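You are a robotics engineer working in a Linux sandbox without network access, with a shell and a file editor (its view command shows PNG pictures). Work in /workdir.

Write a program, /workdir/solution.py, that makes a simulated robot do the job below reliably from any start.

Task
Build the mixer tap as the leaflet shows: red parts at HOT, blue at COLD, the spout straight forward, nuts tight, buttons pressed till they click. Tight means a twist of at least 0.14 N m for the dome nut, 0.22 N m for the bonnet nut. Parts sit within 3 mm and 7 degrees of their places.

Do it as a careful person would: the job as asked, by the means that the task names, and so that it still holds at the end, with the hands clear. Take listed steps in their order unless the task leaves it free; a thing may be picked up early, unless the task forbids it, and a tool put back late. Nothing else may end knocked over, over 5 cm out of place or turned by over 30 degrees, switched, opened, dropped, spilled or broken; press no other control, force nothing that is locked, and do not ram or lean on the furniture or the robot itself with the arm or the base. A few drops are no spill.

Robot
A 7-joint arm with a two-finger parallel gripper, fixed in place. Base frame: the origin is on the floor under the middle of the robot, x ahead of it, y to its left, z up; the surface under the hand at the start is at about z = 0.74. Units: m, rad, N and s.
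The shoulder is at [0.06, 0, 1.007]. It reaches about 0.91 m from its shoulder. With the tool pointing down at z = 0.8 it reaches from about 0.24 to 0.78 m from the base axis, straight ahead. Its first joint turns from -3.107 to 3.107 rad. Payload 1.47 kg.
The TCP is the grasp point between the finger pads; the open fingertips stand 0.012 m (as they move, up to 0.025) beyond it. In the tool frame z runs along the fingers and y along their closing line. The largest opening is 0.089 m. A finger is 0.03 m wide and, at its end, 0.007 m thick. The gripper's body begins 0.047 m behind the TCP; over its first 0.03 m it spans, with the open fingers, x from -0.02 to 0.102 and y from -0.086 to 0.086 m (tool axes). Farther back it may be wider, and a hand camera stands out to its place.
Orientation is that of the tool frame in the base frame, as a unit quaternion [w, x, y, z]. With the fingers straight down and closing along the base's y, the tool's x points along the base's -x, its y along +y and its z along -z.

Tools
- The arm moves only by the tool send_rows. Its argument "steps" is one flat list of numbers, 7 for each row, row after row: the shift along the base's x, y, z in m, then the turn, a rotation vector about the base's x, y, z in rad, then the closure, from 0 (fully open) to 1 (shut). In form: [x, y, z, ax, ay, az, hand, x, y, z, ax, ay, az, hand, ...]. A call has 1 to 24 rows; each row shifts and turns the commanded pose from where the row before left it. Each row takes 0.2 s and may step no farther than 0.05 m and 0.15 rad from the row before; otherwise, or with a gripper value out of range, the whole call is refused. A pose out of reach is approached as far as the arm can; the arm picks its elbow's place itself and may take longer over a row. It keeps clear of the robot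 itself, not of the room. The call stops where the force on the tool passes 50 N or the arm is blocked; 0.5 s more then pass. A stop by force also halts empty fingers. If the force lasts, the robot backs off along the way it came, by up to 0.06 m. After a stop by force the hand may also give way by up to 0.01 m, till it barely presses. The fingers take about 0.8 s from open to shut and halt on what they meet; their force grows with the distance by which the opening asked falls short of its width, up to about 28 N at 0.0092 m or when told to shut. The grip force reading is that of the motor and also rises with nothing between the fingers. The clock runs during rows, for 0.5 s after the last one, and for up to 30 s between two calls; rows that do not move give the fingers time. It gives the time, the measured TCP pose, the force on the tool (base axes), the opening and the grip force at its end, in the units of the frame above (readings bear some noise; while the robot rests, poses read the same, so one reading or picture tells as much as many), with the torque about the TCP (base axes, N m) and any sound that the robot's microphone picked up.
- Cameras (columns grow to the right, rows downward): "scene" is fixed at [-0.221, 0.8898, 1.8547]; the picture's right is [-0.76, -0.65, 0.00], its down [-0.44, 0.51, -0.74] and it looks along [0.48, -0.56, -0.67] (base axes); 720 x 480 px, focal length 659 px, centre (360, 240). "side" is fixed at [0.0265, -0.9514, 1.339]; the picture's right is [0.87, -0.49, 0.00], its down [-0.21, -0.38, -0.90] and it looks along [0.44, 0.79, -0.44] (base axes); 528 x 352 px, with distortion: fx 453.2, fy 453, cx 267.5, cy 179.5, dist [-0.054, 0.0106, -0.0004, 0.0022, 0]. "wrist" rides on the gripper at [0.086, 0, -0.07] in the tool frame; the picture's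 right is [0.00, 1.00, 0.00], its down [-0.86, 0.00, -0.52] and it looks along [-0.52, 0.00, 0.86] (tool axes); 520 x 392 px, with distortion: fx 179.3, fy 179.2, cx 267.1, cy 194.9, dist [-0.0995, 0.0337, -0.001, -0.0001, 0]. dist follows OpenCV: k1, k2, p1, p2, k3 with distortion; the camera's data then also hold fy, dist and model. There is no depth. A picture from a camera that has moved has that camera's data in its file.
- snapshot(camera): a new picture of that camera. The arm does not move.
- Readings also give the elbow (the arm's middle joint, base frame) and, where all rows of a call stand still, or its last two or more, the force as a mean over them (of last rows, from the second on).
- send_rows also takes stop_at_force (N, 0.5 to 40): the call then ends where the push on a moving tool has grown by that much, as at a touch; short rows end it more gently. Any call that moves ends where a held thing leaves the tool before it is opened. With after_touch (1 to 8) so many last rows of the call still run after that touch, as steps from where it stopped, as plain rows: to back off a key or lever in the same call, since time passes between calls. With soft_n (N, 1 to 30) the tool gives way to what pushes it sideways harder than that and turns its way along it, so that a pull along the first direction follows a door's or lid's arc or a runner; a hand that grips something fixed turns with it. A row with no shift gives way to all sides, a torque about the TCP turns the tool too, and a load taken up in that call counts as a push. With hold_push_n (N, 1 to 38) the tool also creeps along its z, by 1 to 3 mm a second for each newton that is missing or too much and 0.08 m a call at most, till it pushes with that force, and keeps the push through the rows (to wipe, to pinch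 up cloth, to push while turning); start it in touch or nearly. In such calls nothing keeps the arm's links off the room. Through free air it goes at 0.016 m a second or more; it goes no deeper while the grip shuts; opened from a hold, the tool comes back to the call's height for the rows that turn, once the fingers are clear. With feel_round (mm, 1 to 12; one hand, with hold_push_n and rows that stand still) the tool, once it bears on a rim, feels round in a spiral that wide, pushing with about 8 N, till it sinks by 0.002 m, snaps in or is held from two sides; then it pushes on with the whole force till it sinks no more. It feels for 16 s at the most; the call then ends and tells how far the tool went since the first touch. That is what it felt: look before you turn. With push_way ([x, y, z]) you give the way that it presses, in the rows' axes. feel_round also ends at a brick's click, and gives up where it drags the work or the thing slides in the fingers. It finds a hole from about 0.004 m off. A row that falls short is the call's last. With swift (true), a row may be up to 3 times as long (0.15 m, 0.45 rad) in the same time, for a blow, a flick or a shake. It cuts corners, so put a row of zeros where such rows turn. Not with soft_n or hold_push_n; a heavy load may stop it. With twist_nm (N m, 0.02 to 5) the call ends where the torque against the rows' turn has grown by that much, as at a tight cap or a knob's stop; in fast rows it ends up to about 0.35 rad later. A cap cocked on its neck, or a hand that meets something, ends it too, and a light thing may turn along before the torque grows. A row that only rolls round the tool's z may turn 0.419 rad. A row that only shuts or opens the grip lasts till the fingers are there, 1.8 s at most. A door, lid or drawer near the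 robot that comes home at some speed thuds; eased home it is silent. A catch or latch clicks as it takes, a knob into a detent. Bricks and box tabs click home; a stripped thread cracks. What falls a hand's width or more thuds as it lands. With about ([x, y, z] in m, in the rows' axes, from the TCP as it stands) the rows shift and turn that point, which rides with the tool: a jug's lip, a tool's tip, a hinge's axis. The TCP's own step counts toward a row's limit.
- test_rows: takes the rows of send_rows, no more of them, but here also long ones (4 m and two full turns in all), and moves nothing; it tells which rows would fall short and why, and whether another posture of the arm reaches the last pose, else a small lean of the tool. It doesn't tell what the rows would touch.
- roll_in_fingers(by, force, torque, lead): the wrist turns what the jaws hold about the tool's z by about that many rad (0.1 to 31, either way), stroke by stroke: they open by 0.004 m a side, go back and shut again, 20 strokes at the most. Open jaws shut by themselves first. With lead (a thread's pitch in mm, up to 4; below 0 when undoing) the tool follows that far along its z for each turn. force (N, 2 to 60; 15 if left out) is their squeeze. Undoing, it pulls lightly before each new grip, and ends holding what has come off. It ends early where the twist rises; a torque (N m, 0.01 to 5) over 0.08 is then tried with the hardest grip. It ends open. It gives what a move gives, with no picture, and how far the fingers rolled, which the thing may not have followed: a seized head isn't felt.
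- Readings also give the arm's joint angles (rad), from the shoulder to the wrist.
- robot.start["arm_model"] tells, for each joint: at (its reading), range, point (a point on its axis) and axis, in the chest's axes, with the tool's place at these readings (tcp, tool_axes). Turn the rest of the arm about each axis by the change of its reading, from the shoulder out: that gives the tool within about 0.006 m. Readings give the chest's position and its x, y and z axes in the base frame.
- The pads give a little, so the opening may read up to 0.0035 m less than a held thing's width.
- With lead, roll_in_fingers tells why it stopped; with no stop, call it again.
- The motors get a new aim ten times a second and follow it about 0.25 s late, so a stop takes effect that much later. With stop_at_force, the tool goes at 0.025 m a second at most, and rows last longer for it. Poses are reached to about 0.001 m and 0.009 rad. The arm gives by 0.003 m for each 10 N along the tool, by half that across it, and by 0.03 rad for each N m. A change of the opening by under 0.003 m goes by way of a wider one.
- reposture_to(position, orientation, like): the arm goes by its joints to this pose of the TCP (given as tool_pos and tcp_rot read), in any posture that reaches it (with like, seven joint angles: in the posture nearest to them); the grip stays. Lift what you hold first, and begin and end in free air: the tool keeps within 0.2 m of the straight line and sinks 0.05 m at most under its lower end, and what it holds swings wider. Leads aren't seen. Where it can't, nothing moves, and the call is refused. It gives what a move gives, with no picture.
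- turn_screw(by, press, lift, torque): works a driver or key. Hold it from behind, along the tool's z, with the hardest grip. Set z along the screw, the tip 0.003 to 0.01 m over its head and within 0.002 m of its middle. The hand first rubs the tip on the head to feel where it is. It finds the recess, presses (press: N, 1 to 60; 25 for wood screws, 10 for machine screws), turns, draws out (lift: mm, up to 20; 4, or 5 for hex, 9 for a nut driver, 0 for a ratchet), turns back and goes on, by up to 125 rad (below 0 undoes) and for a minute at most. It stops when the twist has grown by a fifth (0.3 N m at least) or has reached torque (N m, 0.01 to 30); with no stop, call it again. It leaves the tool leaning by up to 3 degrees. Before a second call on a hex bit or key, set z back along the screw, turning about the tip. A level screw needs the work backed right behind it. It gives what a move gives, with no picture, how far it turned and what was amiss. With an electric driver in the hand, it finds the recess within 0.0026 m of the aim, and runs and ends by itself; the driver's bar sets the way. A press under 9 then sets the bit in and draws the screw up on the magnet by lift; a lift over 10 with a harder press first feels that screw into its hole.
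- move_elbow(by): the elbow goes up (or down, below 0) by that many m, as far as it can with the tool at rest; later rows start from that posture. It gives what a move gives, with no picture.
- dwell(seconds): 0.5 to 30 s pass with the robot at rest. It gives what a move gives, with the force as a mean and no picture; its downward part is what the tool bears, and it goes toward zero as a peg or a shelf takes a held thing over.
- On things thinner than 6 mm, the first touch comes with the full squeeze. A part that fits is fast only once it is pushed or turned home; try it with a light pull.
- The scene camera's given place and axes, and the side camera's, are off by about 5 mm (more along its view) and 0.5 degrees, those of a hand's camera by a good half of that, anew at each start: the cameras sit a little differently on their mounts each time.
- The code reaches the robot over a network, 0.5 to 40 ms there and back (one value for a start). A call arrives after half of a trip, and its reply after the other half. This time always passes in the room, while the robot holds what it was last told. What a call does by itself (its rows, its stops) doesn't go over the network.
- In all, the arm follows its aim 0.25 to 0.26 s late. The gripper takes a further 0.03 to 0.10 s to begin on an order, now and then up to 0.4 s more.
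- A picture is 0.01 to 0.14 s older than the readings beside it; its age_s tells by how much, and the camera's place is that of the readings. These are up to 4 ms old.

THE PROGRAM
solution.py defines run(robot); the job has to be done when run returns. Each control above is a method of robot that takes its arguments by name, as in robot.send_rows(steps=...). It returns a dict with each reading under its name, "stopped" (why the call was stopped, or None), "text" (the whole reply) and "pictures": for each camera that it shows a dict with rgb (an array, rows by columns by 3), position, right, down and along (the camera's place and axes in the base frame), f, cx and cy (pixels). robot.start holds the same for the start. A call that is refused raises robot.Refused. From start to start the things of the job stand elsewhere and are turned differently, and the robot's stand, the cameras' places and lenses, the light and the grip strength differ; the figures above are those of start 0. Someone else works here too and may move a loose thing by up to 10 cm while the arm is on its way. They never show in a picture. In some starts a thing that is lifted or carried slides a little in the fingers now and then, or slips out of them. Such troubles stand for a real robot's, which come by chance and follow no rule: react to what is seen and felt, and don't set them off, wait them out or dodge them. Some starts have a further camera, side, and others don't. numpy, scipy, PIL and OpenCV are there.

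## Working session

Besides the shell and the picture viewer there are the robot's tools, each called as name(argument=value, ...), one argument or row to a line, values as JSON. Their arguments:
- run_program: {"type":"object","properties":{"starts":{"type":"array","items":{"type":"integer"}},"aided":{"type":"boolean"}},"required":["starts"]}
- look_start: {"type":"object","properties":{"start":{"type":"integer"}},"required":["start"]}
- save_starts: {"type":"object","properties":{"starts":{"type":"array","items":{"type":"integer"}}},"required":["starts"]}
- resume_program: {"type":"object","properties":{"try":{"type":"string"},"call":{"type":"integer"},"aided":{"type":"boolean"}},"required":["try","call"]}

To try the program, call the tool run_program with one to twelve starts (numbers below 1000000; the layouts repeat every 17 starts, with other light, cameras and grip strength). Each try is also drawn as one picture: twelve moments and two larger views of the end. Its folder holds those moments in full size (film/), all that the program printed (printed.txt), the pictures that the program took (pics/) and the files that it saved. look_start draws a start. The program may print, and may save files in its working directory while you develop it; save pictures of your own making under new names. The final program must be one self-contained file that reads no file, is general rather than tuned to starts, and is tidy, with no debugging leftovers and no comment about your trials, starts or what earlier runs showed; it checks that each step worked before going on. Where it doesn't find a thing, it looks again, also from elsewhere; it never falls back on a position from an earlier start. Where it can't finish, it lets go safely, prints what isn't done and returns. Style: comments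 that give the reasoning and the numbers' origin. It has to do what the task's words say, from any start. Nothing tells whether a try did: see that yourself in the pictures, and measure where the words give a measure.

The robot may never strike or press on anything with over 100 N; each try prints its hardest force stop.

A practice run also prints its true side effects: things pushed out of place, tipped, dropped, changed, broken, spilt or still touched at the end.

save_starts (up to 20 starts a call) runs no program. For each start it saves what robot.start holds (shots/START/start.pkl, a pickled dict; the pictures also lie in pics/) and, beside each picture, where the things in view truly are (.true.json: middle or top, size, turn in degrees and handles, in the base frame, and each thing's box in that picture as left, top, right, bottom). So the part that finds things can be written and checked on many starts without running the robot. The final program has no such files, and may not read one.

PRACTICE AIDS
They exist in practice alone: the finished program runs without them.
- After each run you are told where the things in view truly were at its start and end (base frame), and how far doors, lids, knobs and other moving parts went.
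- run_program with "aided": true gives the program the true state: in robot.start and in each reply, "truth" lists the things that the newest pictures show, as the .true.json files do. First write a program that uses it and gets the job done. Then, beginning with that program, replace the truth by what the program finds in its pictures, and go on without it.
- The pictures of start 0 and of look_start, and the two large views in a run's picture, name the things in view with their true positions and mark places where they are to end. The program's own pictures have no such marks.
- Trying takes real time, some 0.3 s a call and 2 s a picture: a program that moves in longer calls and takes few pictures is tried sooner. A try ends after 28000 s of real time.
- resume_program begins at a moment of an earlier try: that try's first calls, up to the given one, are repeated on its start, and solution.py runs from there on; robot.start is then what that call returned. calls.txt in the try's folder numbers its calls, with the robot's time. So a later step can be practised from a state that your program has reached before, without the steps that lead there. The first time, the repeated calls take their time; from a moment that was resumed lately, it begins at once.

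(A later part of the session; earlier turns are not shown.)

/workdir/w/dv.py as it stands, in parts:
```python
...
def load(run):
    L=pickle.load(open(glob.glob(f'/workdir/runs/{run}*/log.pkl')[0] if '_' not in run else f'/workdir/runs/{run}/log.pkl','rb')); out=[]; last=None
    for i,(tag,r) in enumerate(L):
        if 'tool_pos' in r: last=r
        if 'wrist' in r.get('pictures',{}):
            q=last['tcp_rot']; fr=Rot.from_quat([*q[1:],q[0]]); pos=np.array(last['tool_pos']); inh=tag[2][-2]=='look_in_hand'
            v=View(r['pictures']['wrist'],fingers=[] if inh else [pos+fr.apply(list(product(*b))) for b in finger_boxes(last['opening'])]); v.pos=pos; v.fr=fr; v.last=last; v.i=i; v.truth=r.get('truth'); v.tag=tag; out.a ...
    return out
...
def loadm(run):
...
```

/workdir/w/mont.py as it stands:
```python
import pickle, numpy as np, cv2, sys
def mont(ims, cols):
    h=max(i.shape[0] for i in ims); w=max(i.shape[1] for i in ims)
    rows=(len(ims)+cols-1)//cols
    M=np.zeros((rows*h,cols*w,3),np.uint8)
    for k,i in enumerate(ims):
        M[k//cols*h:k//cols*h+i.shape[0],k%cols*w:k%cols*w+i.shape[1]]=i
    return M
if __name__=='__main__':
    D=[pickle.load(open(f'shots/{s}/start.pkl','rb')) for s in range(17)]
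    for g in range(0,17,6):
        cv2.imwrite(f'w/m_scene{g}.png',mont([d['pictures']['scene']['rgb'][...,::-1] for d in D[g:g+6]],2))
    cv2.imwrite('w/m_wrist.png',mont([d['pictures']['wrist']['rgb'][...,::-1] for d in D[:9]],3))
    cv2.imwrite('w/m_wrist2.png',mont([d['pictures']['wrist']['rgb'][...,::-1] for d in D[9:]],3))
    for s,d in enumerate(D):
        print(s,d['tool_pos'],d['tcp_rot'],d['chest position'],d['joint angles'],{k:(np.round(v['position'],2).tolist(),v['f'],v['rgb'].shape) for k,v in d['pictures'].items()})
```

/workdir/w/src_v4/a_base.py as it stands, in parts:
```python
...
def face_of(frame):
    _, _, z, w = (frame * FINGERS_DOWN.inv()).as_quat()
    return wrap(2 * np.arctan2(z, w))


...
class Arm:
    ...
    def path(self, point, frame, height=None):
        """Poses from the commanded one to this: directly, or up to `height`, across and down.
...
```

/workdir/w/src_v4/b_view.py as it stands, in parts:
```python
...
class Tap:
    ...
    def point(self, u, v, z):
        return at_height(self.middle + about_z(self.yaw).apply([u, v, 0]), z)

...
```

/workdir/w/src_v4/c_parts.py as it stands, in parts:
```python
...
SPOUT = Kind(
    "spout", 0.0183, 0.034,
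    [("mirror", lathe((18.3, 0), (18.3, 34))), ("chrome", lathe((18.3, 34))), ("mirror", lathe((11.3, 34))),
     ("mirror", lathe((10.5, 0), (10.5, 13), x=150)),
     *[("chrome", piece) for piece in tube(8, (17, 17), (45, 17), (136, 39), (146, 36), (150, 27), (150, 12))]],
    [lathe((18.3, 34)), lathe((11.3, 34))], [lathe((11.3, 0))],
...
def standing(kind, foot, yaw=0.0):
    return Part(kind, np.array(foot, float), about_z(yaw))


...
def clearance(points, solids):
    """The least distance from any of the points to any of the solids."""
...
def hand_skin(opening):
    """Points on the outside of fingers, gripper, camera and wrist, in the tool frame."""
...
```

run_program(
  starts=[40,41,42,43,44,45,46,47,48,49,50,51],
  aided=true,
)

```text
start 40: the program did not end by itself; ended at 33 s after 26 calls; force stops 0; side effects: none; picture: runs/026_start40/film.png
truly, at the start (base frame, m): bearing ring middle [0.405, -0.241, 0.745], turned 116.0 degrees; swing spout middle [0.192, -0.634, 0.763], turned -122.0 degrees; valve cartridge middle [0.618, -0.39, 0.777], turned 167.0 degrees; bell cover middle [0.545, -0.12, 0.755], turned -49.0 degrees; three-wing handle middle [0.499, -0.5, 0.75], turned 121.0 degrees; valve cartridge middle [0.677, 0.036, 0.777], turned 56.0 degrees; bell cover middle [0.575, -0.433, 0.755], turned -43.0 degrees; three-wing handle middle [0.444, -0.712, 0.75], turned -88.0 degrees; dome nut middle [0.299, -0.224, 0.75], turned 138.0 degrees; bonnet nut middle [0.512, -0.218, 0.753], turned -144.0 degrees; index button middle [0.741, -0.268, 0.746], turned -137.0 degrees; bonnet nut middle [0.298, -0.466, 0.753], turned -46.0 degrees; index button middle [0.854, -0.194, 0.746], turned -76.0 degrees
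truly, at the end (base frame, m): bearing ring middle [0.405, -0.241, 0.745], turned 116.0 degrees; swing spout middle [0.192, -0.634, 0.763], turned -122.0 degrees; valve cartridge middle [0.618, -0.39, 0.777], turned 167.0 degrees; bell cover middle [0.545, -0.12, 0.755], turned -49.0 degrees; three-wing handle middle [0.499, -0.5, 0.75], turned 121.0 degrees; valve cartridge middle [0.677, 0.036, 0.777], turned 56.0 degrees; bell cover middle [0.575, -0.433, 0.755], turned -43.0 degrees; three-wing handle middle [0.444, -0.712, 0.75], turned -88.0 degrees; dome nut middle [0.299, -0.224, 0.75], turned 138.0 degrees; bonnet nut middle [0.512, -0.218, 0.753], turned -144.0 degrees; index button middle [0.741, -0.268, 0.746], turned -137.0 degrees; bonnet nut middle [0.298, -0.466, 0.753], turned -46.0 degrees; index button middle [0.854, -0.194, 0.746], turned -76.0 degrees; cartridge block middle [0.732, -0.18, 0.751], turned -135.0 degrees

start 41: the program ran to its end; ended at 646 s after 416 calls; force stops 0; side effects: none; picture: runs/026_start41/film.png
truly, at the start (base frame, m): bearing ring middle [0.364, 0.248, 0.745], turned 170.0 degrees; swing spout middle [0.478, -0.269, 0.763], turned 115.0 degrees; valve cartridge middle [0.429, 0.293, 0.777], turned 47.0 degrees; bell cover middle [0.457, 0.443, 0.755], turned 15.0 degrees; three-wing handle middle [0.537, -0.151, 0.75], turned 89.0 degrees; valve cartridge middle [0.657, 0.103, 0.777], turned -125.0 degrees; bell cover middle [0.681, -0.206, 0.755], turned 157.0 degrees; three-wing handle middle [0.598, -0.069, 0.75], turned -14.0 degrees; dome nut middle [0.403, 0.105, 0.75], turned 58.0 degrees; bonnet nut middle [0.375, 0.175, 0.753], turned 73.0 degrees; index button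 middle [0.525, 0.47, 0.746], turned -16.0 degrees; bonnet nut middle [0.448, -0.027, 0.753], turned 155.0 degrees; index button middle [0.53, 0.525, 0.746], turned 152.0 degrees
truly, at the end (base frame, m): bearing ring middle [0.55, 0.13, 0.821], turned -172.0 degrees; swing spout middle [0.479, 0.13, 0.848], turned -90.0 degrees; valve cartridge middle [0.55, 0.206, 0.845], turned 36.0 degrees; bell cover middle [0.55, 0.206, 0.839], turned 4.0 degrees; three-wing handle middle [0.545, 0.057, 0.864], turned 150.0 degrees; valve cartridge middle [0.55, 0.054, 0.845], turned -126.0 degrees; bell cover middle [0.55, 0.054, 0.839], turned -146.0 degrees; three-wing handle middle [0.555, 0.209, 0.864], turned 31.0 degrees; dome nut middle [0.55, 0.13, 0.871], turned -142.0 degrees; bonnet nut middle [0.55, 0.206, 0.837], turned -158.0 degrees; index button middle [0.55, 0.206, 0.881], turned -106.0 degrees; bonnet nut middle [0.55, 0.054, 0.837], turned -53.0 degrees; index button middle [0.55, 0.054, 0.881], turned 112.0 degrees; tap leaflet middle [0.819, 0.14, 0.873], turned -90.0 degrees; cartridge block middle [0.595, 0.44, 0.751], turned -90.0 degrees
Trouble: the red cartridge has slid in the fingers
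Trouble: the bell cover has slid in the fingers
The tap is built.

start 42: the program ran to its end; ended at 825 s after 525 calls; force stops 0; side effects: none; picture: runs/026_start42/film.png
truly, at the start (base frame, m): bearing ring middle [0.434, -0.073, 0.745], turned 158.0 degrees; swing spout middle [0.428, -0.332, 0.763], turned 163.0 degrees; valve cartridge middle [0.297, 0.406, 0.777], turned 159.0 degrees; bell cover middle [0.383, 0.145, 0.755], turned -158.0 degrees; three-wing handle middle [0.441, -0.162, 0.75], turned 16.0 degrees; valve cartridge middle [0.639, 0.033, 0.777], turned 173.0 degrees; bell cover middle [0.66, -0.196, 0.755], turned 35.0 degrees; three-wing handle middle [0.541, -0.243, 0.75], turned -162.0 degrees; dome nut middle [0.368, -0.017, 0.75], turned 133.0 degrees; bonnet nut middle [0.459, 0.071, 0.753], turned -2.0 degrees; index button middle [0.536, 0.358, 0.746], turned -56.0 degrees; bonnet nut middle [0.514, -0.158, 0.753], turned -117.0 degrees; index button middle [0.654, 0.477, 0.746], turned 110.0 degrees
truly, at the end (base frame, m): bearing ring middle [0.55, 0.03, 0.821], turned -91.0 degrees; swing spout middle [0.479, 0.03, 0.848], turned -90.0 degrees; valve cartridge middle [0.549, 0.106, 0.845], turned 110.0 degrees; bell cover middle [0.55, 0.106, 0.839], turned -138.0 degrees; three-wing handle middle [0.554, 0.11, 0.864], turned 30.0 degrees; valve cartridge middle [0.549, -0.046, 0.845], turned 162.0 degrees; bell cover middle [0.551, -0.045, 0.839], turned 14.0 degrees; three-wing handle middle [0.545, -0.043, 0.864], turned 151.0 degrees; dome nut middle [0.55, 0.03, 0.871], turned 51.0 degrees; bonnet nut middle [0.55, 0.106, 0.837], turned 130.0 degrees; index button middle [0.549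, 0.106, 0.881], turned -56.0 degrees; bonnet nut middle [0.55, -0.046, 0.837], turned 96.0 degrees; index button middle [0.549, -0.046, 0.881], turned -170.0 degrees; tap leaflet middle [0.811, 0.089, 0.873], turned -86.0 degrees; cartridge block middle [0.595, 0.34, 0.751], turned -90.0 degrees
Trouble: a finger met something at the dome nut
Trouble: a finger met something at the dome nut
Trouble: a finger met something at the dome nut
Trouble: a finger met something at the dome nut
Trouble: a finger met something at the dome nut
Trouble: a finger met something at the dome nut
The tap is built.

start 43: the program ran to its end; ended at 1124 s after 624 calls; force stops 0; side effects: none; picture: runs/026_start43/film.png
truly, at the start (base frame, m): bearing ring middle [0.698, 0.073, 0.745], turned 43.0 degrees; swing spout middle [0.712, -0.258, 0.763], turned 172.0 degrees; valve cartridge middle [0.458, 0.073, 0.777], turned 68.0 degrees; bell cover middle [0.383, 0.186, 0.755], turned 128.0 degrees; three-wing handle middle [0.525, 0.006, 0.75], turned 102.0 degrees; valve cartridge middle [0.504, 0.107, 0.777], turned 174.0 degrees; bell cover middle [0.501, -0.225, 0.755], turned -177.0 degrees; three-wing handle middle [0.682, -0.105, 0.75], turned -94.0 degrees; dome nut middle [0.456, -0.071, 0.75], turned 45.0 degrees; bonnet nut middle [0.556, 0.305, 0.753], turned 124.0 degrees; index button middle [0.569, 0.37, 0.746], turned -50.0 degrees; bonnet nut middle [0.368, -0.129, 0.753], turned -67.0 degrees; index button middle [0.474, 0.371, 0.746], turned -93.0 degrees
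truly, at the end (base frame, m): bearing ring middle [0.6, 0.08, 0.821], turned 103.0 degrees; swing spout middle [0.529, 0.08, 0.848], turned -90.0 degrees; valve cartridge middle [0.6, 0.156, 0.845], turned 78.0 degrees; bell cover middle [0.383, 0.186, 0.755], turned 128.0 degrees; three-wing handle middle [0.431, 0.01, 0.75], turned -140.0 degrees; valve cartridge middle [0.6, 0.004, 0.845], turned 174.0 degrees; bell cover middle [0.501, -0.225, 0.755], turned -177.0 degrees; three-wing handle middle [0.682, -0.105, 0.75], turned -94.0 degrees; dome nut middle [0.6, 0.08, 0.871], turned -152.0 degrees; bonnet nut middle [0.6, 0.156, 0.837], turned -111.0 degrees; index button middle [0.569, 0.37, 0.746], turned -50.0 degrees; bonnet nut middle [0.646, -0.166, 0.759], turned 152.0 degrees; index button middle [0.474, 0.371, 0.746], turned -93.0 degrees; tap leaflet middle [0.869, 0.035, 0.873], turned -91.0 degrees
Trouble: a part slipped out of the fingers
Trouble: the bonnet nut could not be brought to hand
Trouble: the bonnet nut could not be brought to hand
Trouble: the bonnet nut could not be brought to hand
Trouble: the bonnet nut could not be brought to hand
Trouble: the bonnet nut could not be brought to hand
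Trouble: the bonnet nut could not be brought to hand
Trouble: the bonnet nut could not be brought to hand
Stopped: the bonnet nut could not be brought to hand. Not done: bonnet nut, bell cover, bell cover, handle, handle, red button, blue button.

start 44: the program ran to its end; ended at 676 s after 435 calls; force stops 0; side effects: none; picture: runs/026_start44/film.png
truly, at the start (base frame, m): bearing ring middle [0.206, 0.349, 0.745], turned 76.0 degrees; swing spout middle [0.731, 0.247, 0.763], turned -173.0 degrees; valve cartridge middle [0.359, 0.807, 0.777], turned 120.0 degrees; bell cover middle [0.04, 0.693, 0.755], turned 62.0 degrees; three-wing handle middle [0.538, 0.382, 0.75], turned -31.0 degrees; valve cartridge middle [0.177, 0.538, 0.777], turned 27.0 degrees; bell cover middle [0.378, 0.24, 0.755], turned 22.0 degrees; three-wing handle middle [0.506, 0.23, 0.75], turned -133.0 degrees; dome nut middle [0.25, 0.272, 0.75], turned -129.0 degrees; bonnet nut middle [0.191, 0.479, 0.753], turned -38.0 degrees; index button middle [0.205, 0.593, 0.746], turned 180.0 degrees; bonnet nut middle [0.416, 0.304, 0.753], turned -136.0 degrees; index button middle [0.122, 0.692, 0.746], turned 121.0 degrees
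truly, at the end (base frame, m): bearing ring middle [0.368, 0.481, 0.821], turned 140.0 degrees; swing spout middle [0.317, 0.431, 0.848], turned -45.0 degrees; valve cartridge middle [0.313, 0.535, 0.845], turned 81.0 degrees; bell cover middle [0.422, 0.427, 0.839], turned 57.0 degrees; three-wing handle middle [0.315, 0.54, 0.864], turned 76.0 degrees; valve cartridge middle [0.422, 0.427, 0.845], turned -3.0 degrees; bell cover middle [0.314, 0.535, 0.839], turned 67.0 degrees; three-wing handle middle [0.425, 0.424, 0.864], turned -45.0 degrees; dome nut middle [0.368, 0.481, 0.871], turned 41.0 degrees; bonnet nut middle [0.314, 0.535, 0.837], turned 90.0 degrees; index button middle [0.313, 0.535, 0.881], turned 166.0 degrees; bonnet nut middle [0.421, 0.427, 0.837], turned 8.0 degrees; index button middle [0.422, 0.427, 0.881], turned 88.0 degrees; tap leaflet middle [0.563, 0.618, 0.873], turned -41.0 degrees; cartridge block middle [0.18, 0.732, 0.751], turned -45.0 degrees
Trouble: a part slipped out of the fingers
Trouble: the red cartridge has slid in the fingers
Trouble: a part slipped out of the fingers
The tap is built.

start 45: the program ran to its end; ended at 643 s after 411 calls; force stops 0; side effects: none; picture: runs/026_start45/film.png
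truly, at the start (base frame, m): bearing ring middle [0.641, 0.178, 0.745], turned -140.0 degrees; swing spout middle [0.706, -0.022, 0.763], turned 128.0 degrees; valve cartridge middle [0.583, 0.399, 0.777], turned 155.0 degrees; bell cover middle [0.216, 0.503, 0.755], turned -116.0 degrees; three-wing handle middle [0.662, 0.26, 0.75], turned -144.0 degrees; valve cartridge middle [0.172, 0.56, 0.777], turned -102.0 degrees; bell cover middle [0.576, 0.122, 0.755], turned -167.0 degrees; three-wing handle middle [0.759, 0.137, 0.75], turned 110.0 degrees; dome nut middle [0.493, 0.163, 0.75], turned -119.0 degrees; bonnet nut middle [0.375, 0.271, 0.753], turned 12.0 degrees; index button middle [0.327, 0.49, 0.746], turned -153.0 degrees; bonnet nut middle [0.434, 0.228, 0.753], turned 74.0 degrees; index button middle [0.431, 0.712, 0.746], turned -120.0 degrees; tap leaflet middle [0.617, 0.559, 0.873], turned -46.0 degrees
truly, at the end (base frame, m): bearing ring middle [0.473, 0.375, 0.821], turned 151.0 degrees; swing spout middle [0.424, 0.325, 0.848], turned -45.0 degrees; valve cartridge middle [0.419, 0.428, 0.845], turned -110.0 degrees; bell cover middle [0.42, 0.429, 0.839], turned -102.0 degrees; three-wing handle middle [0.421, 0.434, 0.864], turned 75.0 degrees; valve cartridge middle [0.527, 0.321, 0.845], turned -147.0 degrees; bell cover middle [0.528, 0.322, 0.839], turned -172.0 degrees; three-wing handle middle [0.529, 0.327, 0.864], turned 75.0 degrees; dome nut middle [0.474, 0.375, 0.871], turned 60.0 degrees; bonnet nut middle [0.42, 0.429, 0.837], turned 148.0 degrees; index button middle [0.419, 0.428, 0.881], turned -108.0 degrees; bonnet nut middle [0.528, 0.321, 0.837], turned -89.0 degrees; index button middle [0.527, 0.321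, 0.881], turned -74.0 degrees; tap leaflet middle [0.617, 0.559, 0.873], turned -46.0 degrees; cartridge block middle [0.286, 0.626, 0.751], turned -45.0 degrees
Trouble: something new is beside the blue button
The tap is built.

start 46: the program ran to its end; ended at 611 s after 390 calls; force stops 0; side effects: none; picture: runs/026_start46/film.png
truly, at the start (base frame, m): bearing ring middle [0.13, 0.599, 0.745], turned 126.0 degrees; swing spout middle [0.574, 0.169, 0.763], turned -165.0 degrees; valve cartridge middle [0.259, 0.45, 0.777], turned -98.0 degrees; bell cover middle [-0.004, 0.622, 0.755], turned 85.0 degrees; three-wing handle middle [0.347, 0.204, 0.75], turned -72.0 degrees; valve cartridge middle [0.305, 0.461, 0.777], turned -51.0 degrees; bell cover middle [0.824, 0.131, 0.755], turned -91.0 degrees; three-wing handle middle [0.549, 0.438, 0.75], turned 2.0 degrees; dome nut middle [0.236, 0.262, 0.75], turned -137.0 degrees; bonnet nut middle [0.23, 0.377, 0.753], turned 26.0 degrees; index button middle [0.159, 0.651, 0.746], turned 66.0 degrees; bonnet nut middle [0.395, 0.303, 0.753], turned 91.0 degrees; index button middle [0.196, 0.56, 0.746], turned 154.0 degrees
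truly, at the end (base frame, m): bearing ring middle [0.439, 0.41, 0.821], turned 179.0 degrees; swing spout middle [0.388, 0.36, 0.848], turned -45.0 degrees; valve cartridge middle [0.384, 0.463, 0.845], turned -83.0 degrees; bell cover middle [0.385, 0.463, 0.839], turned 70.0 degrees; three-wing handle middle [0.388, 0.46, 0.864], turned -44.0 degrees; valve cartridge middle [0.493, 0.356, 0.845], turned -73.0 degrees; bell cover middle [0.493, 0.356, 0.839], turned -98.0 degrees; three-wing handle middle [0.494, 0.362, 0.864], turned 76.0 degrees; dome nut middle [0.438, 0.41, 0.871], turned 2.0 degrees; bonnet nut middle [0.385, 0.464, 0.837], turned 145.0 degrees; index button middle [0.384, 0.463, 0.881], turned 40.0 degrees; bonnet nut middle [0.492, 0.356, 0.837], turned -144.0 degrees; index button middle [0.493, 0.356, 0.881], turned 110.0 degrees; tap leaflet middle [0.656, 0.553, 0.873], turned -44.0 degrees; cartridge block middle [0.251, 0.661, 0.751], turned -45.0 degrees
Trouble: the fingers did not find the bearing ring
The tap is built.

start 47: the program ran to its end; ended at 561 s after 348 calls; force stops 0; side effects: none; picture: runs/026_start47/film.png
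truly, at the start (base frame, m): bearing ring middle [0.452, 0.181, 0.745], turned 132.0 degrees; swing spout middle [0.624, -0.419, 0.763], turned 74.0 degrees; valve cartridge middle [0.649, 0.082, 0.777], turned -44.0 degrees; bell cover middle [0.427, 0.029, 0.755], turned 163.0 degrees; three-wing handle middle [0.475, -0.375, 0.75], turned -172.0 degrees; valve cartridge middle [0.633, 0.198, 0.777], turned 75.0 degrees; bell cover middle [0.636, -0.108, 0.755], turned 103.0 degrees; three-wing handle middle [0.575, -0.283, 0.75], turned 171.0 degrees; dome nut middle [0.412, -0.109, 0.75], turned 174.0 degrees; bonnet nut middle [0.447, 0.098, 0.753], turned 77.0 degrees; index button middle [0.399, 0.276, 0.746], turned 162.0 degrees; bonnet nut middle [0.477, -0.246, 0.753], turned -176.0 degrees; index button middle [0.533, 0.354, 0.746], turned 96.0 degrees
truly, at the end (base frame, m): bearing ring middle [0.549, -0.02, 0.821], turned 22.0 degrees; swing spout middle [0.479, -0.02, 0.848], turned -90.0 degrees; valve cartridge middle [0.55, 0.056, 0.845], turned -44.0 degrees; bell cover middle [0.551, 0.057, 0.839], turned 163.0 degrees; three-wing handle middle [0.546, -0.094, 0.864], turned 150.0 degrees; valve cartridge middle [0.55, -0.096, 0.845], turned 45.0 degrees; bell cover middle [0.55, -0.096, 0.839], turned -157.0 degrees; three-wing handle middle [0.55, 0.051, 0.864], turned -90.0 degrees; dome nut middle [0.55, -0.02, 0.871], turned -14.0 degrees; bonnet nut middle [0.55, 0.056, 0.837], turned -150.0 degrees; index button middle [0.55, 0.056, 0.881], turned 132.0 degrees; bonnet nut middle [0.55, -0.096, 0.837], turned -23.0 degrees; index button middle [0.55, -0.096, 0.881], turned -4.0 degrees; tap leaflet middle [0.798, -0.042, 0.873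], turned -95.0 degrees; cartridge block middle [0.595, 0.29, 0.751], turned -90.0 degrees
The tap is built.

start 48: the program ran to its end; ended at 589 s after 367 calls; force stops 0; side effects: none; picture: runs/026_start48/film.png
truly, at the start (base frame, m): bearing ring middle [0.499, 0.188, 0.745], turned 54.0 degrees; swing spout middle [0.618, -0.235, 0.763], turned 79.0 degrees; valve cartridge middle [0.337, 0.213, 0.777], turned -122.0 degrees; bell cover middle [0.46, 0.376, 0.755], turned -124.0 degrees; three-wing handle middle [0.696, 0.213, 0.75], turned 118.0 degrees; valve cartridge middle [0.671, 0.337, 0.777], turned 30.0 degrees; bell cover middle [0.71, 0.047, 0.755], turned -119.0 degrees; three-wing handle middle [0.472, -0.12, 0.75], turned -75.0 degrees; dome nut middle [0.361, 0.144, 0.75], turned -45.0 degrees; bonnet nut middle [0.479, 0.292, 0.753], turned -62.0 degrees; index button middle [0.576, 0.325, 0.746], turned -38.0 degrees; bonnet nut middle [0.479, -0.049, 0.753], turned -138.0 degrees; index button middle [0.44, 0.509, 0.746], turned -92.0 degrees
truly, at the end (base frame, m): bearing ring middle [0.601, 0.13, 0.821], turned -7.0 degrees; swing spout middle [0.529, 0.13, 0.848], turned -90.0 degrees; valve cartridge middle [0.6, 0.206, 0.845], turned -142.0 degrees; bell cover middle [0.601, 0.054, 0.839], turned -124.0 degrees; three-wing handle middle [0.596, 0.208, 0.864], turned 150.0 degrees; valve cartridge middle [0.6, 0.054, 0.845], turned 9.0 degrees; bell cover middle [0.6, 0.205, 0.839], turned 62.0 degrees; three-wing handle middle [0.605, 0.057, 0.864], turned 31.0 degrees; dome nut middle [0.6, 0.13, 0.871], turned 62.0 degrees; bonnet nut middle [0.6, 0.206, 0.837], turned -73.0 degrees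; index button middle [0.6, 0.206, 0.881], turned -37.0 degrees; bonnet nut middle [0.6, 0.054, 0.837], turned 75.0 degrees; index button middle [0.6, 0.054, 0.881], turned -131.0 degrees; tap leaflet middle [0.865, 0.095, 0.873], turned -92.0 degrees; cartridge block middle [0.645, 0.44, 0.751], turned -90.0 degrees
Trouble: the blue cartridge has slid in the fingers
The tap is built.

start 49: the program ran to its end; ended at 581 s after 363 calls; force stops 0; side effects: none; picture: runs/026_start49/film.png
truly, at the start (base frame, m): bearing ring middle [0.24, 0.694, 0.745], turned -13.0 degrees; swing spout middle [0.755, 0.182, 0.763], turned -73.0 degrees; valve cartridge middle [0.203, 0.641, 0.777], turned 139.0 degrees; bell cover middle [0.165, 0.59, 0.755], turned 119.0 degrees; three-wing handle middle [0.601, 0.218, 0.75], turned -106.0 degrees; valve cartridge middle [0.289, 0.547, 0.777], turned -97.0 degrees; bell cover middle [0.52, 0.34, 0.755], turned -127.0 degrees; three-wing handle middle [0.656, 0.305, 0.75], turned -34.0 degrees; dome nut middle [0.354, 0.469, 0.75], turned -166.0 degrees; bonnet nut middle [0.263, 0.484, 0.753], turned -5.0 degrees; index button middle [0.142, 0.712, 0.746], turned 169.0 degrees; bonnet nut middle [0.437, 0.361, 0.753], turned 148.0 degrees; index button middle [0.078, 0.69, 0.746], turned -169.0 degrees
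truly, at the end (base frame, m): bearing ring middle [0.439, 0.552, 0.821], turned -129.0 degrees; swing spout middle [0.388, 0.501, 0.848], turned -45.0 degrees; valve cartridge middle [0.384, 0.605, 0.845], turned -176.0 degrees; bell cover middle [0.385, 0.606, 0.839], turned 125.0 degrees; three-wing handle middle [0.497, 0.494, 0.864], turned -45.0 degrees; valve cartridge middle [0.492, 0.498, 0.845], turned -122.0 degrees; bell cover middle [0.492, 0.499, 0.839], turned -81.0 degrees; three-wing handle middle [0.386, 0.611, 0.864], turned 75.0 degrees; dome nut middle [0.438, 0.552, 0.871], turned -60.0 degrees; bonnet nut middle [0.385, 0.605, 0.837], turned 77.0 degrees; index button middle [0.384, 0.605, 0.881], turned -146.0 degrees; bonnet nut middle [0.492, 0.498, 0.837], turned -78.0 degrees; index button middle [0.492, 0.498, 0.881], turned -123.0 degrees; tap leaflet middle [0.589, 0.687, 0.873], turned -43.0 degrees; cartridge block middle [0.251, 0.803, 0.751], turned -45.0 degrees
The tap is built.

start 50: the program ran to its end; ended at 575 s after 366 calls; force stops 0; side effects: none; picture: runs/026_start50/film.png
truly, at the start (base frame, m): bearing ring middle [0.383, 0.3, 0.745], turned 61.0 degrees; swing spout middle [0.59, -0.307, 0.763], turned 49.0 degrees; valve cartridge middle [0.404, 0.237, 0.777], turned 151.0 degrees; bell cover middle [0.462, 0.459, 0.755], turned -156.0 degrees; three-wing handle middle [0.348, -0.082, 0.75], turned -113.0 degrees; valve cartridge middle [0.681, 0.276, 0.777], turned 146.0 degrees; bell cover middle [0.341, -0.216, 0.755], turned 126.0 degrees; three-wing handle middle [0.498, -0.125, 0.75], turned -96.0 degrees; dome nut middle [0.348, 0.2, 0.75], turned 66.0 degrees; bonnet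 nut middle [0.471, 0.205, 0.753], turned -131.0 degrees; index button middle [0.627, 0.274, 0.746], turned -162.0 degrees; bonnet nut middle [0.446, 0.015, 0.753], turned 141.0 degrees; index button middle [0.467, 0.567, 0.746], turned -64.0 degrees
truly, at the end (base frame, m): bearing ring middle [0.55, 0.13, 0.821], turned 62.0 degrees; swing spout middle [0.479, 0.13, 0.848], turned -90.0 degrees; valve cartridge middle [0.549, 0.206, 0.845], turned 141.0 degrees; bell cover middle [0.549, 0.206, 0.839], turned -165.0 degrees; three-wing handle middle [0.55, 0.201, 0.864], turned -89.0 degrees; valve cartridge middle [0.55, 0.055, 0.845], turned 137.0 degrees; bell cover middle [0.551, 0.054, 0.839], turned -154.0 degrees; three-wing handle middle [0.551, 0.049, 0.864], turned -90.0 degrees; dome nut middle [0.55, 0.13, 0.871], turned -118.0 degrees; bonnet nut middle [0.55, 0.206, 0.837], turned 47.0 degrees; index button middle [0.549, 0.206, 0.881], turned -161.0 degrees; bonnet nut middle [0.55, 0.054, 0.837], turned -64.0 degrees; index button middle [0.55, 0.055, 0.881], turned -103.0 degrees; tap leaflet middle [0.822, 0.088, 0.873], turned -92.0 degrees; cartridge block middle [0.595, 0.44, 0.751], turned -90.0 degrees
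Trouble: a finger met something at the handle
The tap is built.

start 51: the program ran to its end; ended at 733 s after 470 calls; force stops 0; side effects: none; picture: runs/026_start51/film.png
truly, at the start (base frame, m): bearing ring middle [0.373, -0.023, 0.745], turned -122.0 degrees; swing spout middle [0.4, -0.312, 0.763], turned -59.0 degrees; valve cartridge middle [0.331, 0.245, 0.777], turned 58.0 degrees; bell cover middle [0.251, 0.197, 0.755], turned -134.0 degrees; three-wing handle middle [0.537, -0.215, 0.75], turned 34.0 degrees; valve cartridge middle [0.475, 0.228, 0.751], turned 22.0 degrees; bell cover middle [0.665, -0.454, 0.755], turned 13.0 degrees; three-wing handle middle [0.614, -0.031, 0.75], turned -46.0 degrees; dome nut middle [0.297, -0.111, 0.75], turned -69.0 degrees; bonnet nut middle [0.324, 0.074, 0.753], turned -176.0 degrees; index button middle [0.626, 0.301, 0.746], turned 144.0 degrees; bonnet nut middle [0.31, -0.201, 0.753], turned -142.0 degrees; index button middle [0.675, 0.421, 0.746], turned 32.0 degrees; cartridge block middle [0.545, 0.34, 0.751], turned -90.0 degrees; tap leaflet middle [0.766, 0.044, 0.873], turned -89.0 degrees
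truly, at the end (base frame, m): bearing ring middle [0.5, 0.03, 0.821], turned 8.0 degrees; swing spout middle [0.429, 0.03, 0.848], turned -90.0 degrees; valve cartridge middle [0.5, 0.106, 0.845], turned 28.0 degrees; bell cover middle [0.501, 0.106, 0.839], turned -144.0 degrees; three-wing handle middle [0.505, -0.044, 0.864], turned 30.0 degrees; valve cartridge middle [0.5, -0.046, 0.845], turned -25.0 degrees; bell cover middle [0.5, -0.045, 0.839], turned 12.0 degrees; three-wing handle middle [0.505, 0.109, 0.864], turned 31.0 degrees; dome nut middle [0.5, 0.03, 0.871], turned 107.0 degrees; bonnet nut middle [0.5, 0.106, 0.837], turned -50.0 degrees; index button middle [0.5, 0.106, 0.881], turned -126.0 degrees; bonnet nut middle [0.5, -0.046, 0.837], turned 22.0 degrees; index button middle [0.5, -0.046, 0.881], turned -18.0 degrees; tap leaflet middle [0.766, 0.044, 0.873], turned -89.0 degrees; cartridge block middle [0.545, 0.34, 0.751], turned -90.0 degrees
Trouble: the spout would not go on
Trouble: the fingers did not find the handle
The tap is built.
```

```bash
cd /workdir/runs; for d in 026_*; do echo $d $(grep END $d/dbg.txt); done; echo; cat 026_start40/printed.txt; cat 026_start40/dbg.txt; tail -3 026_start40/calls.txt; dmesg 2>/dev/null | tail -5; cat /sys/fs/cgroup/memory.events /sys/fs/cgroup/memory.max /sys/fs/cgroup/memory.peak 2>/dev/null
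```

```text
026_start40
026_start41 [416] END time 646.2 wall 1322.3450365066528 MB 397
026_start42 [525] END time 825.4 wall 1611.8355548381805 MB 392
026_start43 [624] END time 1123.6 wall 1987.7348906993866 MB 429
026_start44 [435] END time 676.3 wall 1296.7496576309204 MB 364
026_start45 [411] END time 642.9 wall 1318.4127123355865 MB 399
026_start46 [390] END time 610.7 wall 1209.6765291690826 MB 404
026_start47 [348] END time 561.0 wall 1075.3110573291779 MB 357
026_start48 [367] END time 589.2 wall 1160.8438460826874 MB 405
026_start49 [363] END time 580.7 wall 1117.242749452591 MB 363
026_start50 [366] END time 574.7 wall 1166.1746447086334 MB 409
026_start51 [470] END time 733.1 wall 1386.9694974422455 MB 388

[8] tap Tap(middle=array([ 0.4803, -0.3676,  0.    ]), yaw=-0.7891101727926925) [-2.5194  1.9994  3.4702 -0.4839 -2.1198  6.9962] 0.8709016393442623 1
24 30.3 s snapshot
25 32.7 s send_rows
26 32.7 s snapshot
```

```bash
cd /workdir/runs; echo 42; sed -E 's/ +/ /g' 026_start42/dbg.txt | grep -A45 "fit dome" | grep -v leaflet | head -40 | cut -c1-200; echo 43; sed -E 's/ +/ /g' 026_start43/dbg.txt | grep -B6 -A22 "slipped" | cut -c1-200
```

```text
42
[82] == fit dome nut 0
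[84] close dome nut share 0.59 [2. 2. 0.]
[84] fit 0.73 [1.5 2. 0. ] [0. 0. 1.] TRUE [ 0.9 -0.5 0.5] tilt 0
[89] TROUBLE a finger met something at the dome nut 
[107] survey 12 strays [] []
[107] == fit dome nut 0
[110] close dome nut share 0.60 [1.1 1.7 0. ]
[110] fit 0.69 [1.1 1.7 0. ] [0. 0. 1.] TRUE [ 0.4 -0.8 0.5] tilt 0
[115] TROUBLE a finger met something at the dome nut 
[120] elbow [-1.121, -0.302, 1.04, 1.939, 0.269, 1.363, -0.225] [0.4988 0.0303 1.0516]
[121] -> [0.065, -0.127, 0.005, 1.941, -0.002, 1.328, 0.002] [0.0003 0.0002 0.0002]
[135] survey 12 strays [] []
[135] == fit dome nut 0
[138] close dome nut share 0.64 [1.5 2. 0. ]
[138] fit 0.74 [1.5 2. 0. ] [0. 0. 1.] TRUE [ 0.9 -0.6 0.5] tilt 0
[143] TROUBLE a finger met something at the dome nut 
[161] survey 12 strays [] []
[161] == fit dome nut 0
[164] close dome nut share 0.56 [1.3 4.3 0. ]
[164] fit 0.58 [1.3 4.4 0. ] [0. 0. 1.] TRUE [ 2.9 -1.9 0.5] tilt 0
[169] TROUBLE a finger met something at the dome nut 
[174] elbow [-0.951, -0.244, 0.911, 1.957, 0.197, 1.337, -0.173] [0.4978 0.0284 1.0485]
[175] -> [0.054, -0.131, 0.014, 1.948, 0.003, 1.323, -0.003] [ 0. -0. -0.0004]
[189] survey 12 strays [] []
[189] == fit dome nut 0
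[192] close dome nut share 0.54 [0.8 3.1 0. ]
[192] fit 0.57 [0.8 3.1 0. ] [0. 0. 1.] TRUE [ 1.5 -1.7 0.5] tilt 0
[197] TROUBLE a finger met something at the dome nut 
[215] survey 12 strays [] []
[215] == fit dome nut 0
[218] close dome nut share 0.61 [1.6 2.1 0. ]
[218] fit 0.74 [1.6 2.1 0. ] [0. 0. 1.] TRUE [ 1. -0.5 0.5] tilt 0
[223] TROUBLE a finger met something at the dome nut 
[241] survey 12 strays [] []
[241] == fit dome nut 0
[242] elbow [-1.065, -0.269, 1.004, 1.937, 0.234, 1.354, -0.201] [0.5004 0.0298 1.0516]
[243] -> [0.051, -0.127, 0.016, 1.941, 0.0, 1.328, -0.005] [ 0.0006 -0.0007 0.0002]
[245] close dome nut share 0.59 [-6. -6.4 16. ]
[245] fit 0.54 [-5.7 -6.6 16. ] [0.8 0.6 0. ] TRUE [-0.5 1.6 6. ] tilt 0
[245] == move dome nut [-0.19 -0.055 0.756] [0.8 0.6 0. ]
43
[224] released 
[224] == fit bonnet nut -0.076
[226] close bonnet nut share 0.87 [0. 0. 0.]
[226] fit 0.85 [ 1.9 -1.2 0. ] [0. 0. 1.] TRUE [-0.3 0.3 -0. ] tilt 0
[231] grip bonnet nut 0.0379 26.3 [ 0.5 -0.7 0. ]
[232] NOTE ['go', 'follow', 'send'] ['heard: thud', 'stopped in row 20: the held thing left the tool; the commanded pose is now the measured on']
[232] TROUBLE a part slipped out of the fingers heard: thud
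[250] leaflet 0.9208013 0.6475903614457831 [ 0.1738 -0.043 0.74 ] -1.514412902816843
[250] survey 8 strays [] [('bonnet nut', array([ 0.082, -0.234, 0.74 ]), array([0., 0., 1.]), 'TRUE [-1.4 -2.6 0. ] tilt 180')]
[250] == fit bonnet nut -0.076
[252] close bonnet nut share 0.53 [-0.7 -2.2 26. ]
[252] fit 0.66 [-0.6 -2.3 26. ] [-0. -0. -1.] TRUE [0.2 0.8 0. ] tilt 180
[252] == move bonnet nut [ 0.081 -0.236 0.766] [-0. -0. -1.]
[253] elbow [0.49, 0.07, -0.347, 1.728, 0.019, 1.351, -0.021] [0.5523 0.0766 1.0488]
[254] -> [0.213, 0.061, -0.051, 1.73, -0.002, 1.354, 0.003] [ 0.0003 -0.0004 0.0005]
[256] close bonnet nut share 0.46 [-1.3 0.1 0. ]
[256] fit 0.78 [-1.1 -0. 0. ] [-0. -0. -1.] TRUE [-0.1 0.5 -0.1] tilt 180
[261] grip bonnet nut 0.0383 26.5 [-0.1 0.3 0.2]
[265] put bonnet nut above -0.3 [ 0.052 -0.234 0.759] [-0.5 -0.9 0. ]
[267] == move bonnet nut [ 0.052 -0.234 0.759] [-0.5 -0.9 0. ]
[268] elbow [0.649, 0.072, -0.504, 1.726, 0.037, 1.361, -0.024] [0.5493 0.0816 1.0504]
[269] -> [0.246, 0.058, -0.086, 1.738, 0.002, 1.344, 0.0] [ 0.0006 -0.0003 -0.0006]
[271] close bonnet nut lying share 0.85 [-10.9 -21. 0. ]
[271] fit 0.77 [-10.9 -21. 0. ] [0.5 0.8 0. ] TRUE [ 0. 0.5 -1.8] tilt 90
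[271] == move bonnet nut [ 0.041 -0.255 0.759] [0.5 0.8 0. ]
[273] close bonnet nut lying share 0.67 [13.5 21. 0. ]
[273] fit 0.72 [13.6 21.1 0. ] [-0.5 -0.9 0. ] TRUE [-0.7 0.2 -1. ] tilt 90
[273] == move bonnet nut [ 0.055 -0.234 0.759] [-0.5 -0.9 0. ]
[275] close bonnet nut lying share 0.83 [-13.5 -21.3 0. ]
```

```bash
cd /workdir/runs; cat > /tmp/a.py <<'E'
import pickle,sys,numpy as np
L=pickle.load(open(sys.argv[1]+'/log.pkl','rb'))
for i in range(int(sys.argv[2]),int(sys.argv[3])):
    c,r=L[i]
    if 'tool_pos' not in r: print(i,c[0]); continue
    print(i,c[0],c[1],c[2][-2:],r['tool_pos'],'F',r['ft_force'],'op',r['opening'],'J',r['joint angles'],r['stopped'],[l[:200] for l in r['text'].split('\n') if not l.startswith(('time','tool_pos','tcp','ft_f','moment','opening','grasp','joint','elbow','chest','picture'))][:int(sys.argv[4]) if len(sys.argv)>4 else 0])
E
python3 /tmp/a.py 026_start42 82 89 2; for s in 46 50 51 45; do echo "## $s"; sed -E 's/ +/ /g' 026_start$s/dbg.txt | grep -B4 "TROUBLE" | cut -c1-160; done
```

```text
82 send_rows {} ['follow', 'send'] [0.3667, -0.0179, 0.8588] F [-0.2, 0.9, -1.4] op 0.0441 J [-0.361, -0.398, 0.316, 2.749, 0.173, 0.791, 1.901] None []
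83 snapshot
84 send_rows {} ['follow', 'send'] [0.3693, -0.0153, 0.804] F [0.5, -0.1, 0.4] op 0.0441 J [-0.38, -0.215, 0.356, 2.8, 0.145, 0.557, 1.936] None []
85 send_rows {'stop_at_force': 5} ['shift', 'send'] [0.3677, -0.0153, 0.7971] F [0.1, 0.1, 0.2] op 0.0441 J [-0.382, -0.194, 0.36, 2.81, 0.14, 0.525, 1.941] None []
86 send_rows {} ['follow', 'send'] [0.368, -0.016, 0.7972] F [0.8, 0.6, -0.6] op 0.0447 J [-0.38, -0.201, 0.358, 2.819, 0.143, 0.511, 1.937] None []
87 send_rows {'stop_at_force': 5} ['shift', 'send'] [0.3678, -0.0159, 0.7775] F [-0.7, 0.5, 0.5] op 0.0442 J [-0.396, -0.12, 0.368, 2.831, 0.112, 0.421, 1.96] stopped in row 6: the force on the tool changed by as much as was asked; the commanded pose now lies on the row's line, as far along as the tool got ["stopped in row 6: the force on the tool changed by as much as was asked; the commanded pose now lies on the row's line, as far along as the tool got"]
88 send_rows {} ['shift', 'send'] [0.3669, -0.0155, 0.8666] F [0.2, 0.5, 0.4] op 0.0442 J [-0.354, -0.435, 0.318, 2.756, 0.183, 0.801, 1.899] None []
## 46
[53] == fit bearing ring 0
[55] close bearing ring share 0.82 [0. 0. 0.]
[55] fit 0.91 [1. 1.3 0. ] [0. 0. 1.] TRUE [0.1 0.1 0. ] tilt 0
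[60] grip bearing ring 0.0 20.9 [-0.3 0.5 -1.7]
[62] TROUBLE the fingers did not find the bearing ring 
## 50
[279] released 
[279] == fit handle 0.076
[281] close handle share 0.64 [0. 0. 0.]
[281] fit 0.92 [-0.7 -0.7 0. ] [0. 0. 1.] TRUE [ 0.2 -0.2 -0. ] tilt 0
[286] TROUBLE a finger met something at the handle 
## 51
[96] lower spout (1.5, -1.2) 5 above rest 37.9 err [0.1 0.4] [-0.1, -0.7, -2.4] 
[99] lower spout (-1.5, 1.2) 5 above rest 36.2 err [1.3 0.6] [-0.1, 0.0, -1.6] 
[102] lower spout (3.6, 0) 5 above rest 36.0 err [-0.2 -0.7] [0.1, -1.2, -1.0] 
[105] lower spout (-3.6, 0) 5 above rest 34.2 err [0.5 1.3] [0.9, -0.5, -2.0] 
[106] TROUBLE the spout would not go on 
--
[367] == fit handle 0.076
[369] close handle share 0.70 [-0. 2. 0.]
[369] fit 0.86 [0.5 0.8 0. ] [0. 0. 1.] TRUE [-0. 0.6 0. ] tilt 0
[374] grip handle 0.0 22.3 [-0.2 -0.1 0.2]
[376] TROUBLE the fingers did not find the handle 
## 45
[358] == fit blue button -0.076
[358] == move blue button [0.208 0.268 0.74 ] [0. 0. 1.]
[361] close blue button share 0.84 [1.4 4.2 0. ]
[361] fit 0.97 [1.3 3.7 0. ] [0. 0. 1.] TRUE [-1.3 3. -2.7] tilt 0
[361] TROUBLE something new is beside the blue button heard: snap
```

```bash
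cd /workdir/runs; for r in "113 114" "141 142" "167 168" "195 196" "221 222"; do python3 /tmp/a.py 026_start42 $r | cut -c1-170; done; python3 /tmp/a.py 026_start50 281 286 | cut -c1-200; cat /workdir/w/dv.py | head -40; ls 026_start42/pics | sed -n '1,200p' | tr '\n' ' ' | cut -c1-600; grep -n "" 026_start42/calls.txt | sed -n 84,90p
```

```text
113 send_rows {'stop_at_force': 5} ['shift', 'send'] [0.3676, -0.0156, 0.7771] F [-1.2, 0.3, 2.4] op 0.0439 J [-0.967, -0.185, 0.995, 2.819, 0.374, 0.447, 1.778] stopped 
141 send_rows {'stop_at_force': 5} ['shift', 'send'] [0.368, -0.0139, 0.7774] F [-0.5, -0.4, 0.3] op 0.044 J [-0.326, -0.12, 0.3, 2.833, 0.098, 0.414, 1.976] stopped in r
167 send_rows {'stop_at_force': 5} ['shift', 'send'] [0.3674, -0.0146, 0.777] F [-1.0, -0.6, 0.6] op 0.0441 J [-0.82, -0.159, 0.834, 2.826, 0.293, 0.433, 1.834] stopped i
195 send_rows {'stop_at_force': 5} ['shift', 'send'] [0.3684, -0.0141, 0.7787] F [-0.5, -0.4, 1.1] op 0.044 J [-0.307, -0.119, 0.279, 2.824, 0.066, 0.433, 2.002] stopped 
221 send_rows {'stop_at_force': 5} ['shift', 'send'] [0.3688, -0.0155, 0.7756] F [0.3, -0.2, 1.1] op 0.0442 J [-0.812, -0.14, 0.815, 2.819, 0.255, 0.429, 1.861] stopped i
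281 send_rows {} ['follow', 'send'] [0.4982, -0.1227, 0.8044] F [0.1, 1.3, 0.1] op 0.0543 J [0.009, 0.229, -0.279, 2.286, 0.099, 0.644, -0.255] None []
282 send_rows {'stop_at_force': 5} ['shift', 'send'] [0.498, -0.1233, 0.7964] F [-0.2, -0.1, 0.6] op 0.0543 J [0.003, 0.248, -0.276, 2.292, 0.11, 0.621, -0.264] None []
283 send_rows {} ['follow', 'send'] [0.4972, -0.1252, 0.7963] F [-1.0, 0.2, 0.4] op 0.0543 J [-0.003, 0.244, -0.274, 2.297, 0.119, 0.611, -0.276] None []
284 send_rows {'stop_at_force': 5} ['shift', 'send'] [0.4984, -0.125, 0.781] F [0.3, 0.6, 2.2] op 0.0543 J [-0.01, 0.284, -0.264, 2.299, 0.138, 0.569, -0.29] stopped in row 6: the force on the tool ch
285 send_rows {} ['shift', 'send'] [0.4974, -0.1253, 0.8709] F [-0.1, -0.4, 0.4] op 0.0543 J [0.012, 0.082, -0.295, 2.244, 0.037, 0.815, -0.216] None []
import sys,pickle,glob,json,numpy as np,cv2
np.set_printoptions(suppress=True,linewidth=200,precision=4)
import types
S=types.ModuleType('S'); sys.modules['S']=S
exec(compile(''.join(open(f).read() for f in sorted(glob.glob('/workdir/w/src/*.py'))),'/workdir/w/all.py','exec'),S.__dict__)
open('/workdir/w/all.py','w').write(''.join(open(f).read() for f in sorted(glob.glob('/workdir/w/src/*.py'))))
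globals().update({k:v for k,v in S.__dict__.items() if not k.startswith('__')})
from mont import mont
S.say=say=print
def load(run):
    L=pickle.load(open(glob.glob(f'/workdir/runs/{run}*/log.pkl')[0] if '_' not in run else f'/workdir/runs/{run}/log.pkl','rb')); out=[]; last=None
    for i,(tag,r) in enumerate(L):
        if 'tool_pos' in r: last=r
        if 'wrist' in r.get('pictures',{}):
            q=last['tcp_rot']; fr=Rot.from_quat([*q[1:],q[0]]); pos=np.array(last['tool_pos']); inh=tag[2][-2]=='look_in_hand'
            v=View(r['pictures']['wrist'],fingers=[] if inh else [pos+fr.apply(list(product(*b))) for b in finger_boxes(last['opening'])]); v.pos=pos; v.fr=fr; v.last=last; v.i=i; v.truth=r.get('truth'); v.tag=tag; out.append(v)
    return out
def crop(v,P,half,scale,pts=None,col=(255,0,255)):
    u,w=v.project(P); M=np.array([[scale,0,(half-u)*scale],[0,scale,(half-w)*scale]])
    im=cv2.warpAffine(np.ascontiguousarray(v.picture['rgb'][...,::-1]),M,(int(2*half*scale),)*2,flags=cv2.INTER_CUBIC)
    if pts is not None:
        for a,b in (v.project(pts)-[u,w]+half)*scale:
            if abs(a)<1e4 and abs(b)<1e4: cv2.circle(im,(int(a*16),int(b*16)),12,col,-1,cv2.LINE_AA,4)
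    return im
def loadm(run):
    import os
    f=f'/tmp/cache_{run}.pkl'; V=load(run)
    if os.path.exists(f): mid,yaw,mount=pickle.load(open(f,'rb'))
    else:
        tap,mount,_=fit_tap(V[:4],max((spot_board(v) for v in V[1:4]),key=lambda s:s[0])[1]); mid,yaw=tap.middle,tap.yaw
        pickle.dump((mid,yaw,mount),open(f,'wb'))
    for v in V: v.remount(mount)
    return V,Tap(mid,yaw)
def maskview(v):
    P=grid(at_height(v.eye,.74),0,(.9,.9),.002).reshape(-1,3); px=np.int32(v.project(P[v.shows(P)])); m=np.zeros(v.rgb.shape[:2],np.uint8); m[px[:,1],px[:,0]]=1; m=cv2.morphologyEx(m,cv2.MORPH_CLOSE,np.ones((5,5))); im=v.picture['rgb'][...,::-1].copy(); im[m==0,2]=160; return im
RUNS=sorted(d.split('/')[-2] for d in glob.glob('/workdir/runs/01[56]_*/log.pkl'))
000_scene.json 000_scene.png 000_side.json 000_side.png 000_wrist.json 000_wrist.png 002_wrist.json 002_wrist.png 005_wrist.json 005_wrist.png 007_wrist.json 007_wrist.png 010_wrist.json 010_wrist.png 016_wrist.json 016_wrist.png 018_wrist.json 018_wrist.png 020_wrist.json 020_wrist.png 023_wrist.json 023_wrist.png 025_wrist.json 025_wrist.png 027_wrist.json 027_wrist.png 030_wrist.json 030_wrist.png 032_wrist.json 032_wrist.png 034_wrist.json 034_wrist.png 037_wrist.json 037_wrist.png 052_wrist.json 052_wrist.png 060_wrist.json 060_wrist.png 075_wrist.json 075_wrist.png 083_wrist.json 083_wri
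84:84 147.3 s snapshot
85:85 148.7 s send_rows
86:86 149.6 s send_rows
87:87 150.4 s send_rows
88:88 152.2 s send_rows
89:89 153.2 s send_rows
90:90 158.7 s send_rows
```

```bash
cd /workdir/w; cat > /tmp/b.py <<'E'
import sys; sys.path.insert(0,'/workdir/w')
from dv import *
V,tap=loadm('026_start42')
v=[v for v in V if v.i==83][0]
print(tap, v.pos, np.degrees(face_of(v.fr)))
sp=standing(SPOUT,tap.point(0,0,SPOUT.rest),tap.yaw+np.pi)
for z in (.80,.7775,.77):
    P=np.array([.3678,-.0159,z])+v.fr.apply(hand_skin(.044))
    print(z,clearance(P,sp.solids))
print([t for t in v.truth if 'spout' in t['name']])
cv2.imwrite('/tmp/x.png',cv2.resize(v.picture['rgb'][...,::-1],None,fx=1.6,fy=1.6))
E
python3 /tmp/b.py; ls /workdir/runs/026_start42/film
```

```text
Tap(middle=array([0.5504, 0.0304, 0.    ]), yaw=np.float64(0.0021461095525891183)) [ 0.3667 -0.0179  0.8588] -119.89935340412518
0.8 0.008050976211895567
0.7775 0.008050976211895567
0.77 0.008050976211895567
[{'name': 'swing spout', 'centre': [0.479, 0.031, 0.847], 'size': [0.037, 0.179, 0.047], 'yaw': -90.0, 'tilt': 3, 'foot_top_z': [0.819, 0.875]}]
00_0s.png
01_24s.png
02_70s.png
03_111s.png
04_147s.png
05_198s.png
06_256s.png
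07_319s.png
08_394s.png
09_544s.png
10_671s.png
11_825s.png
```

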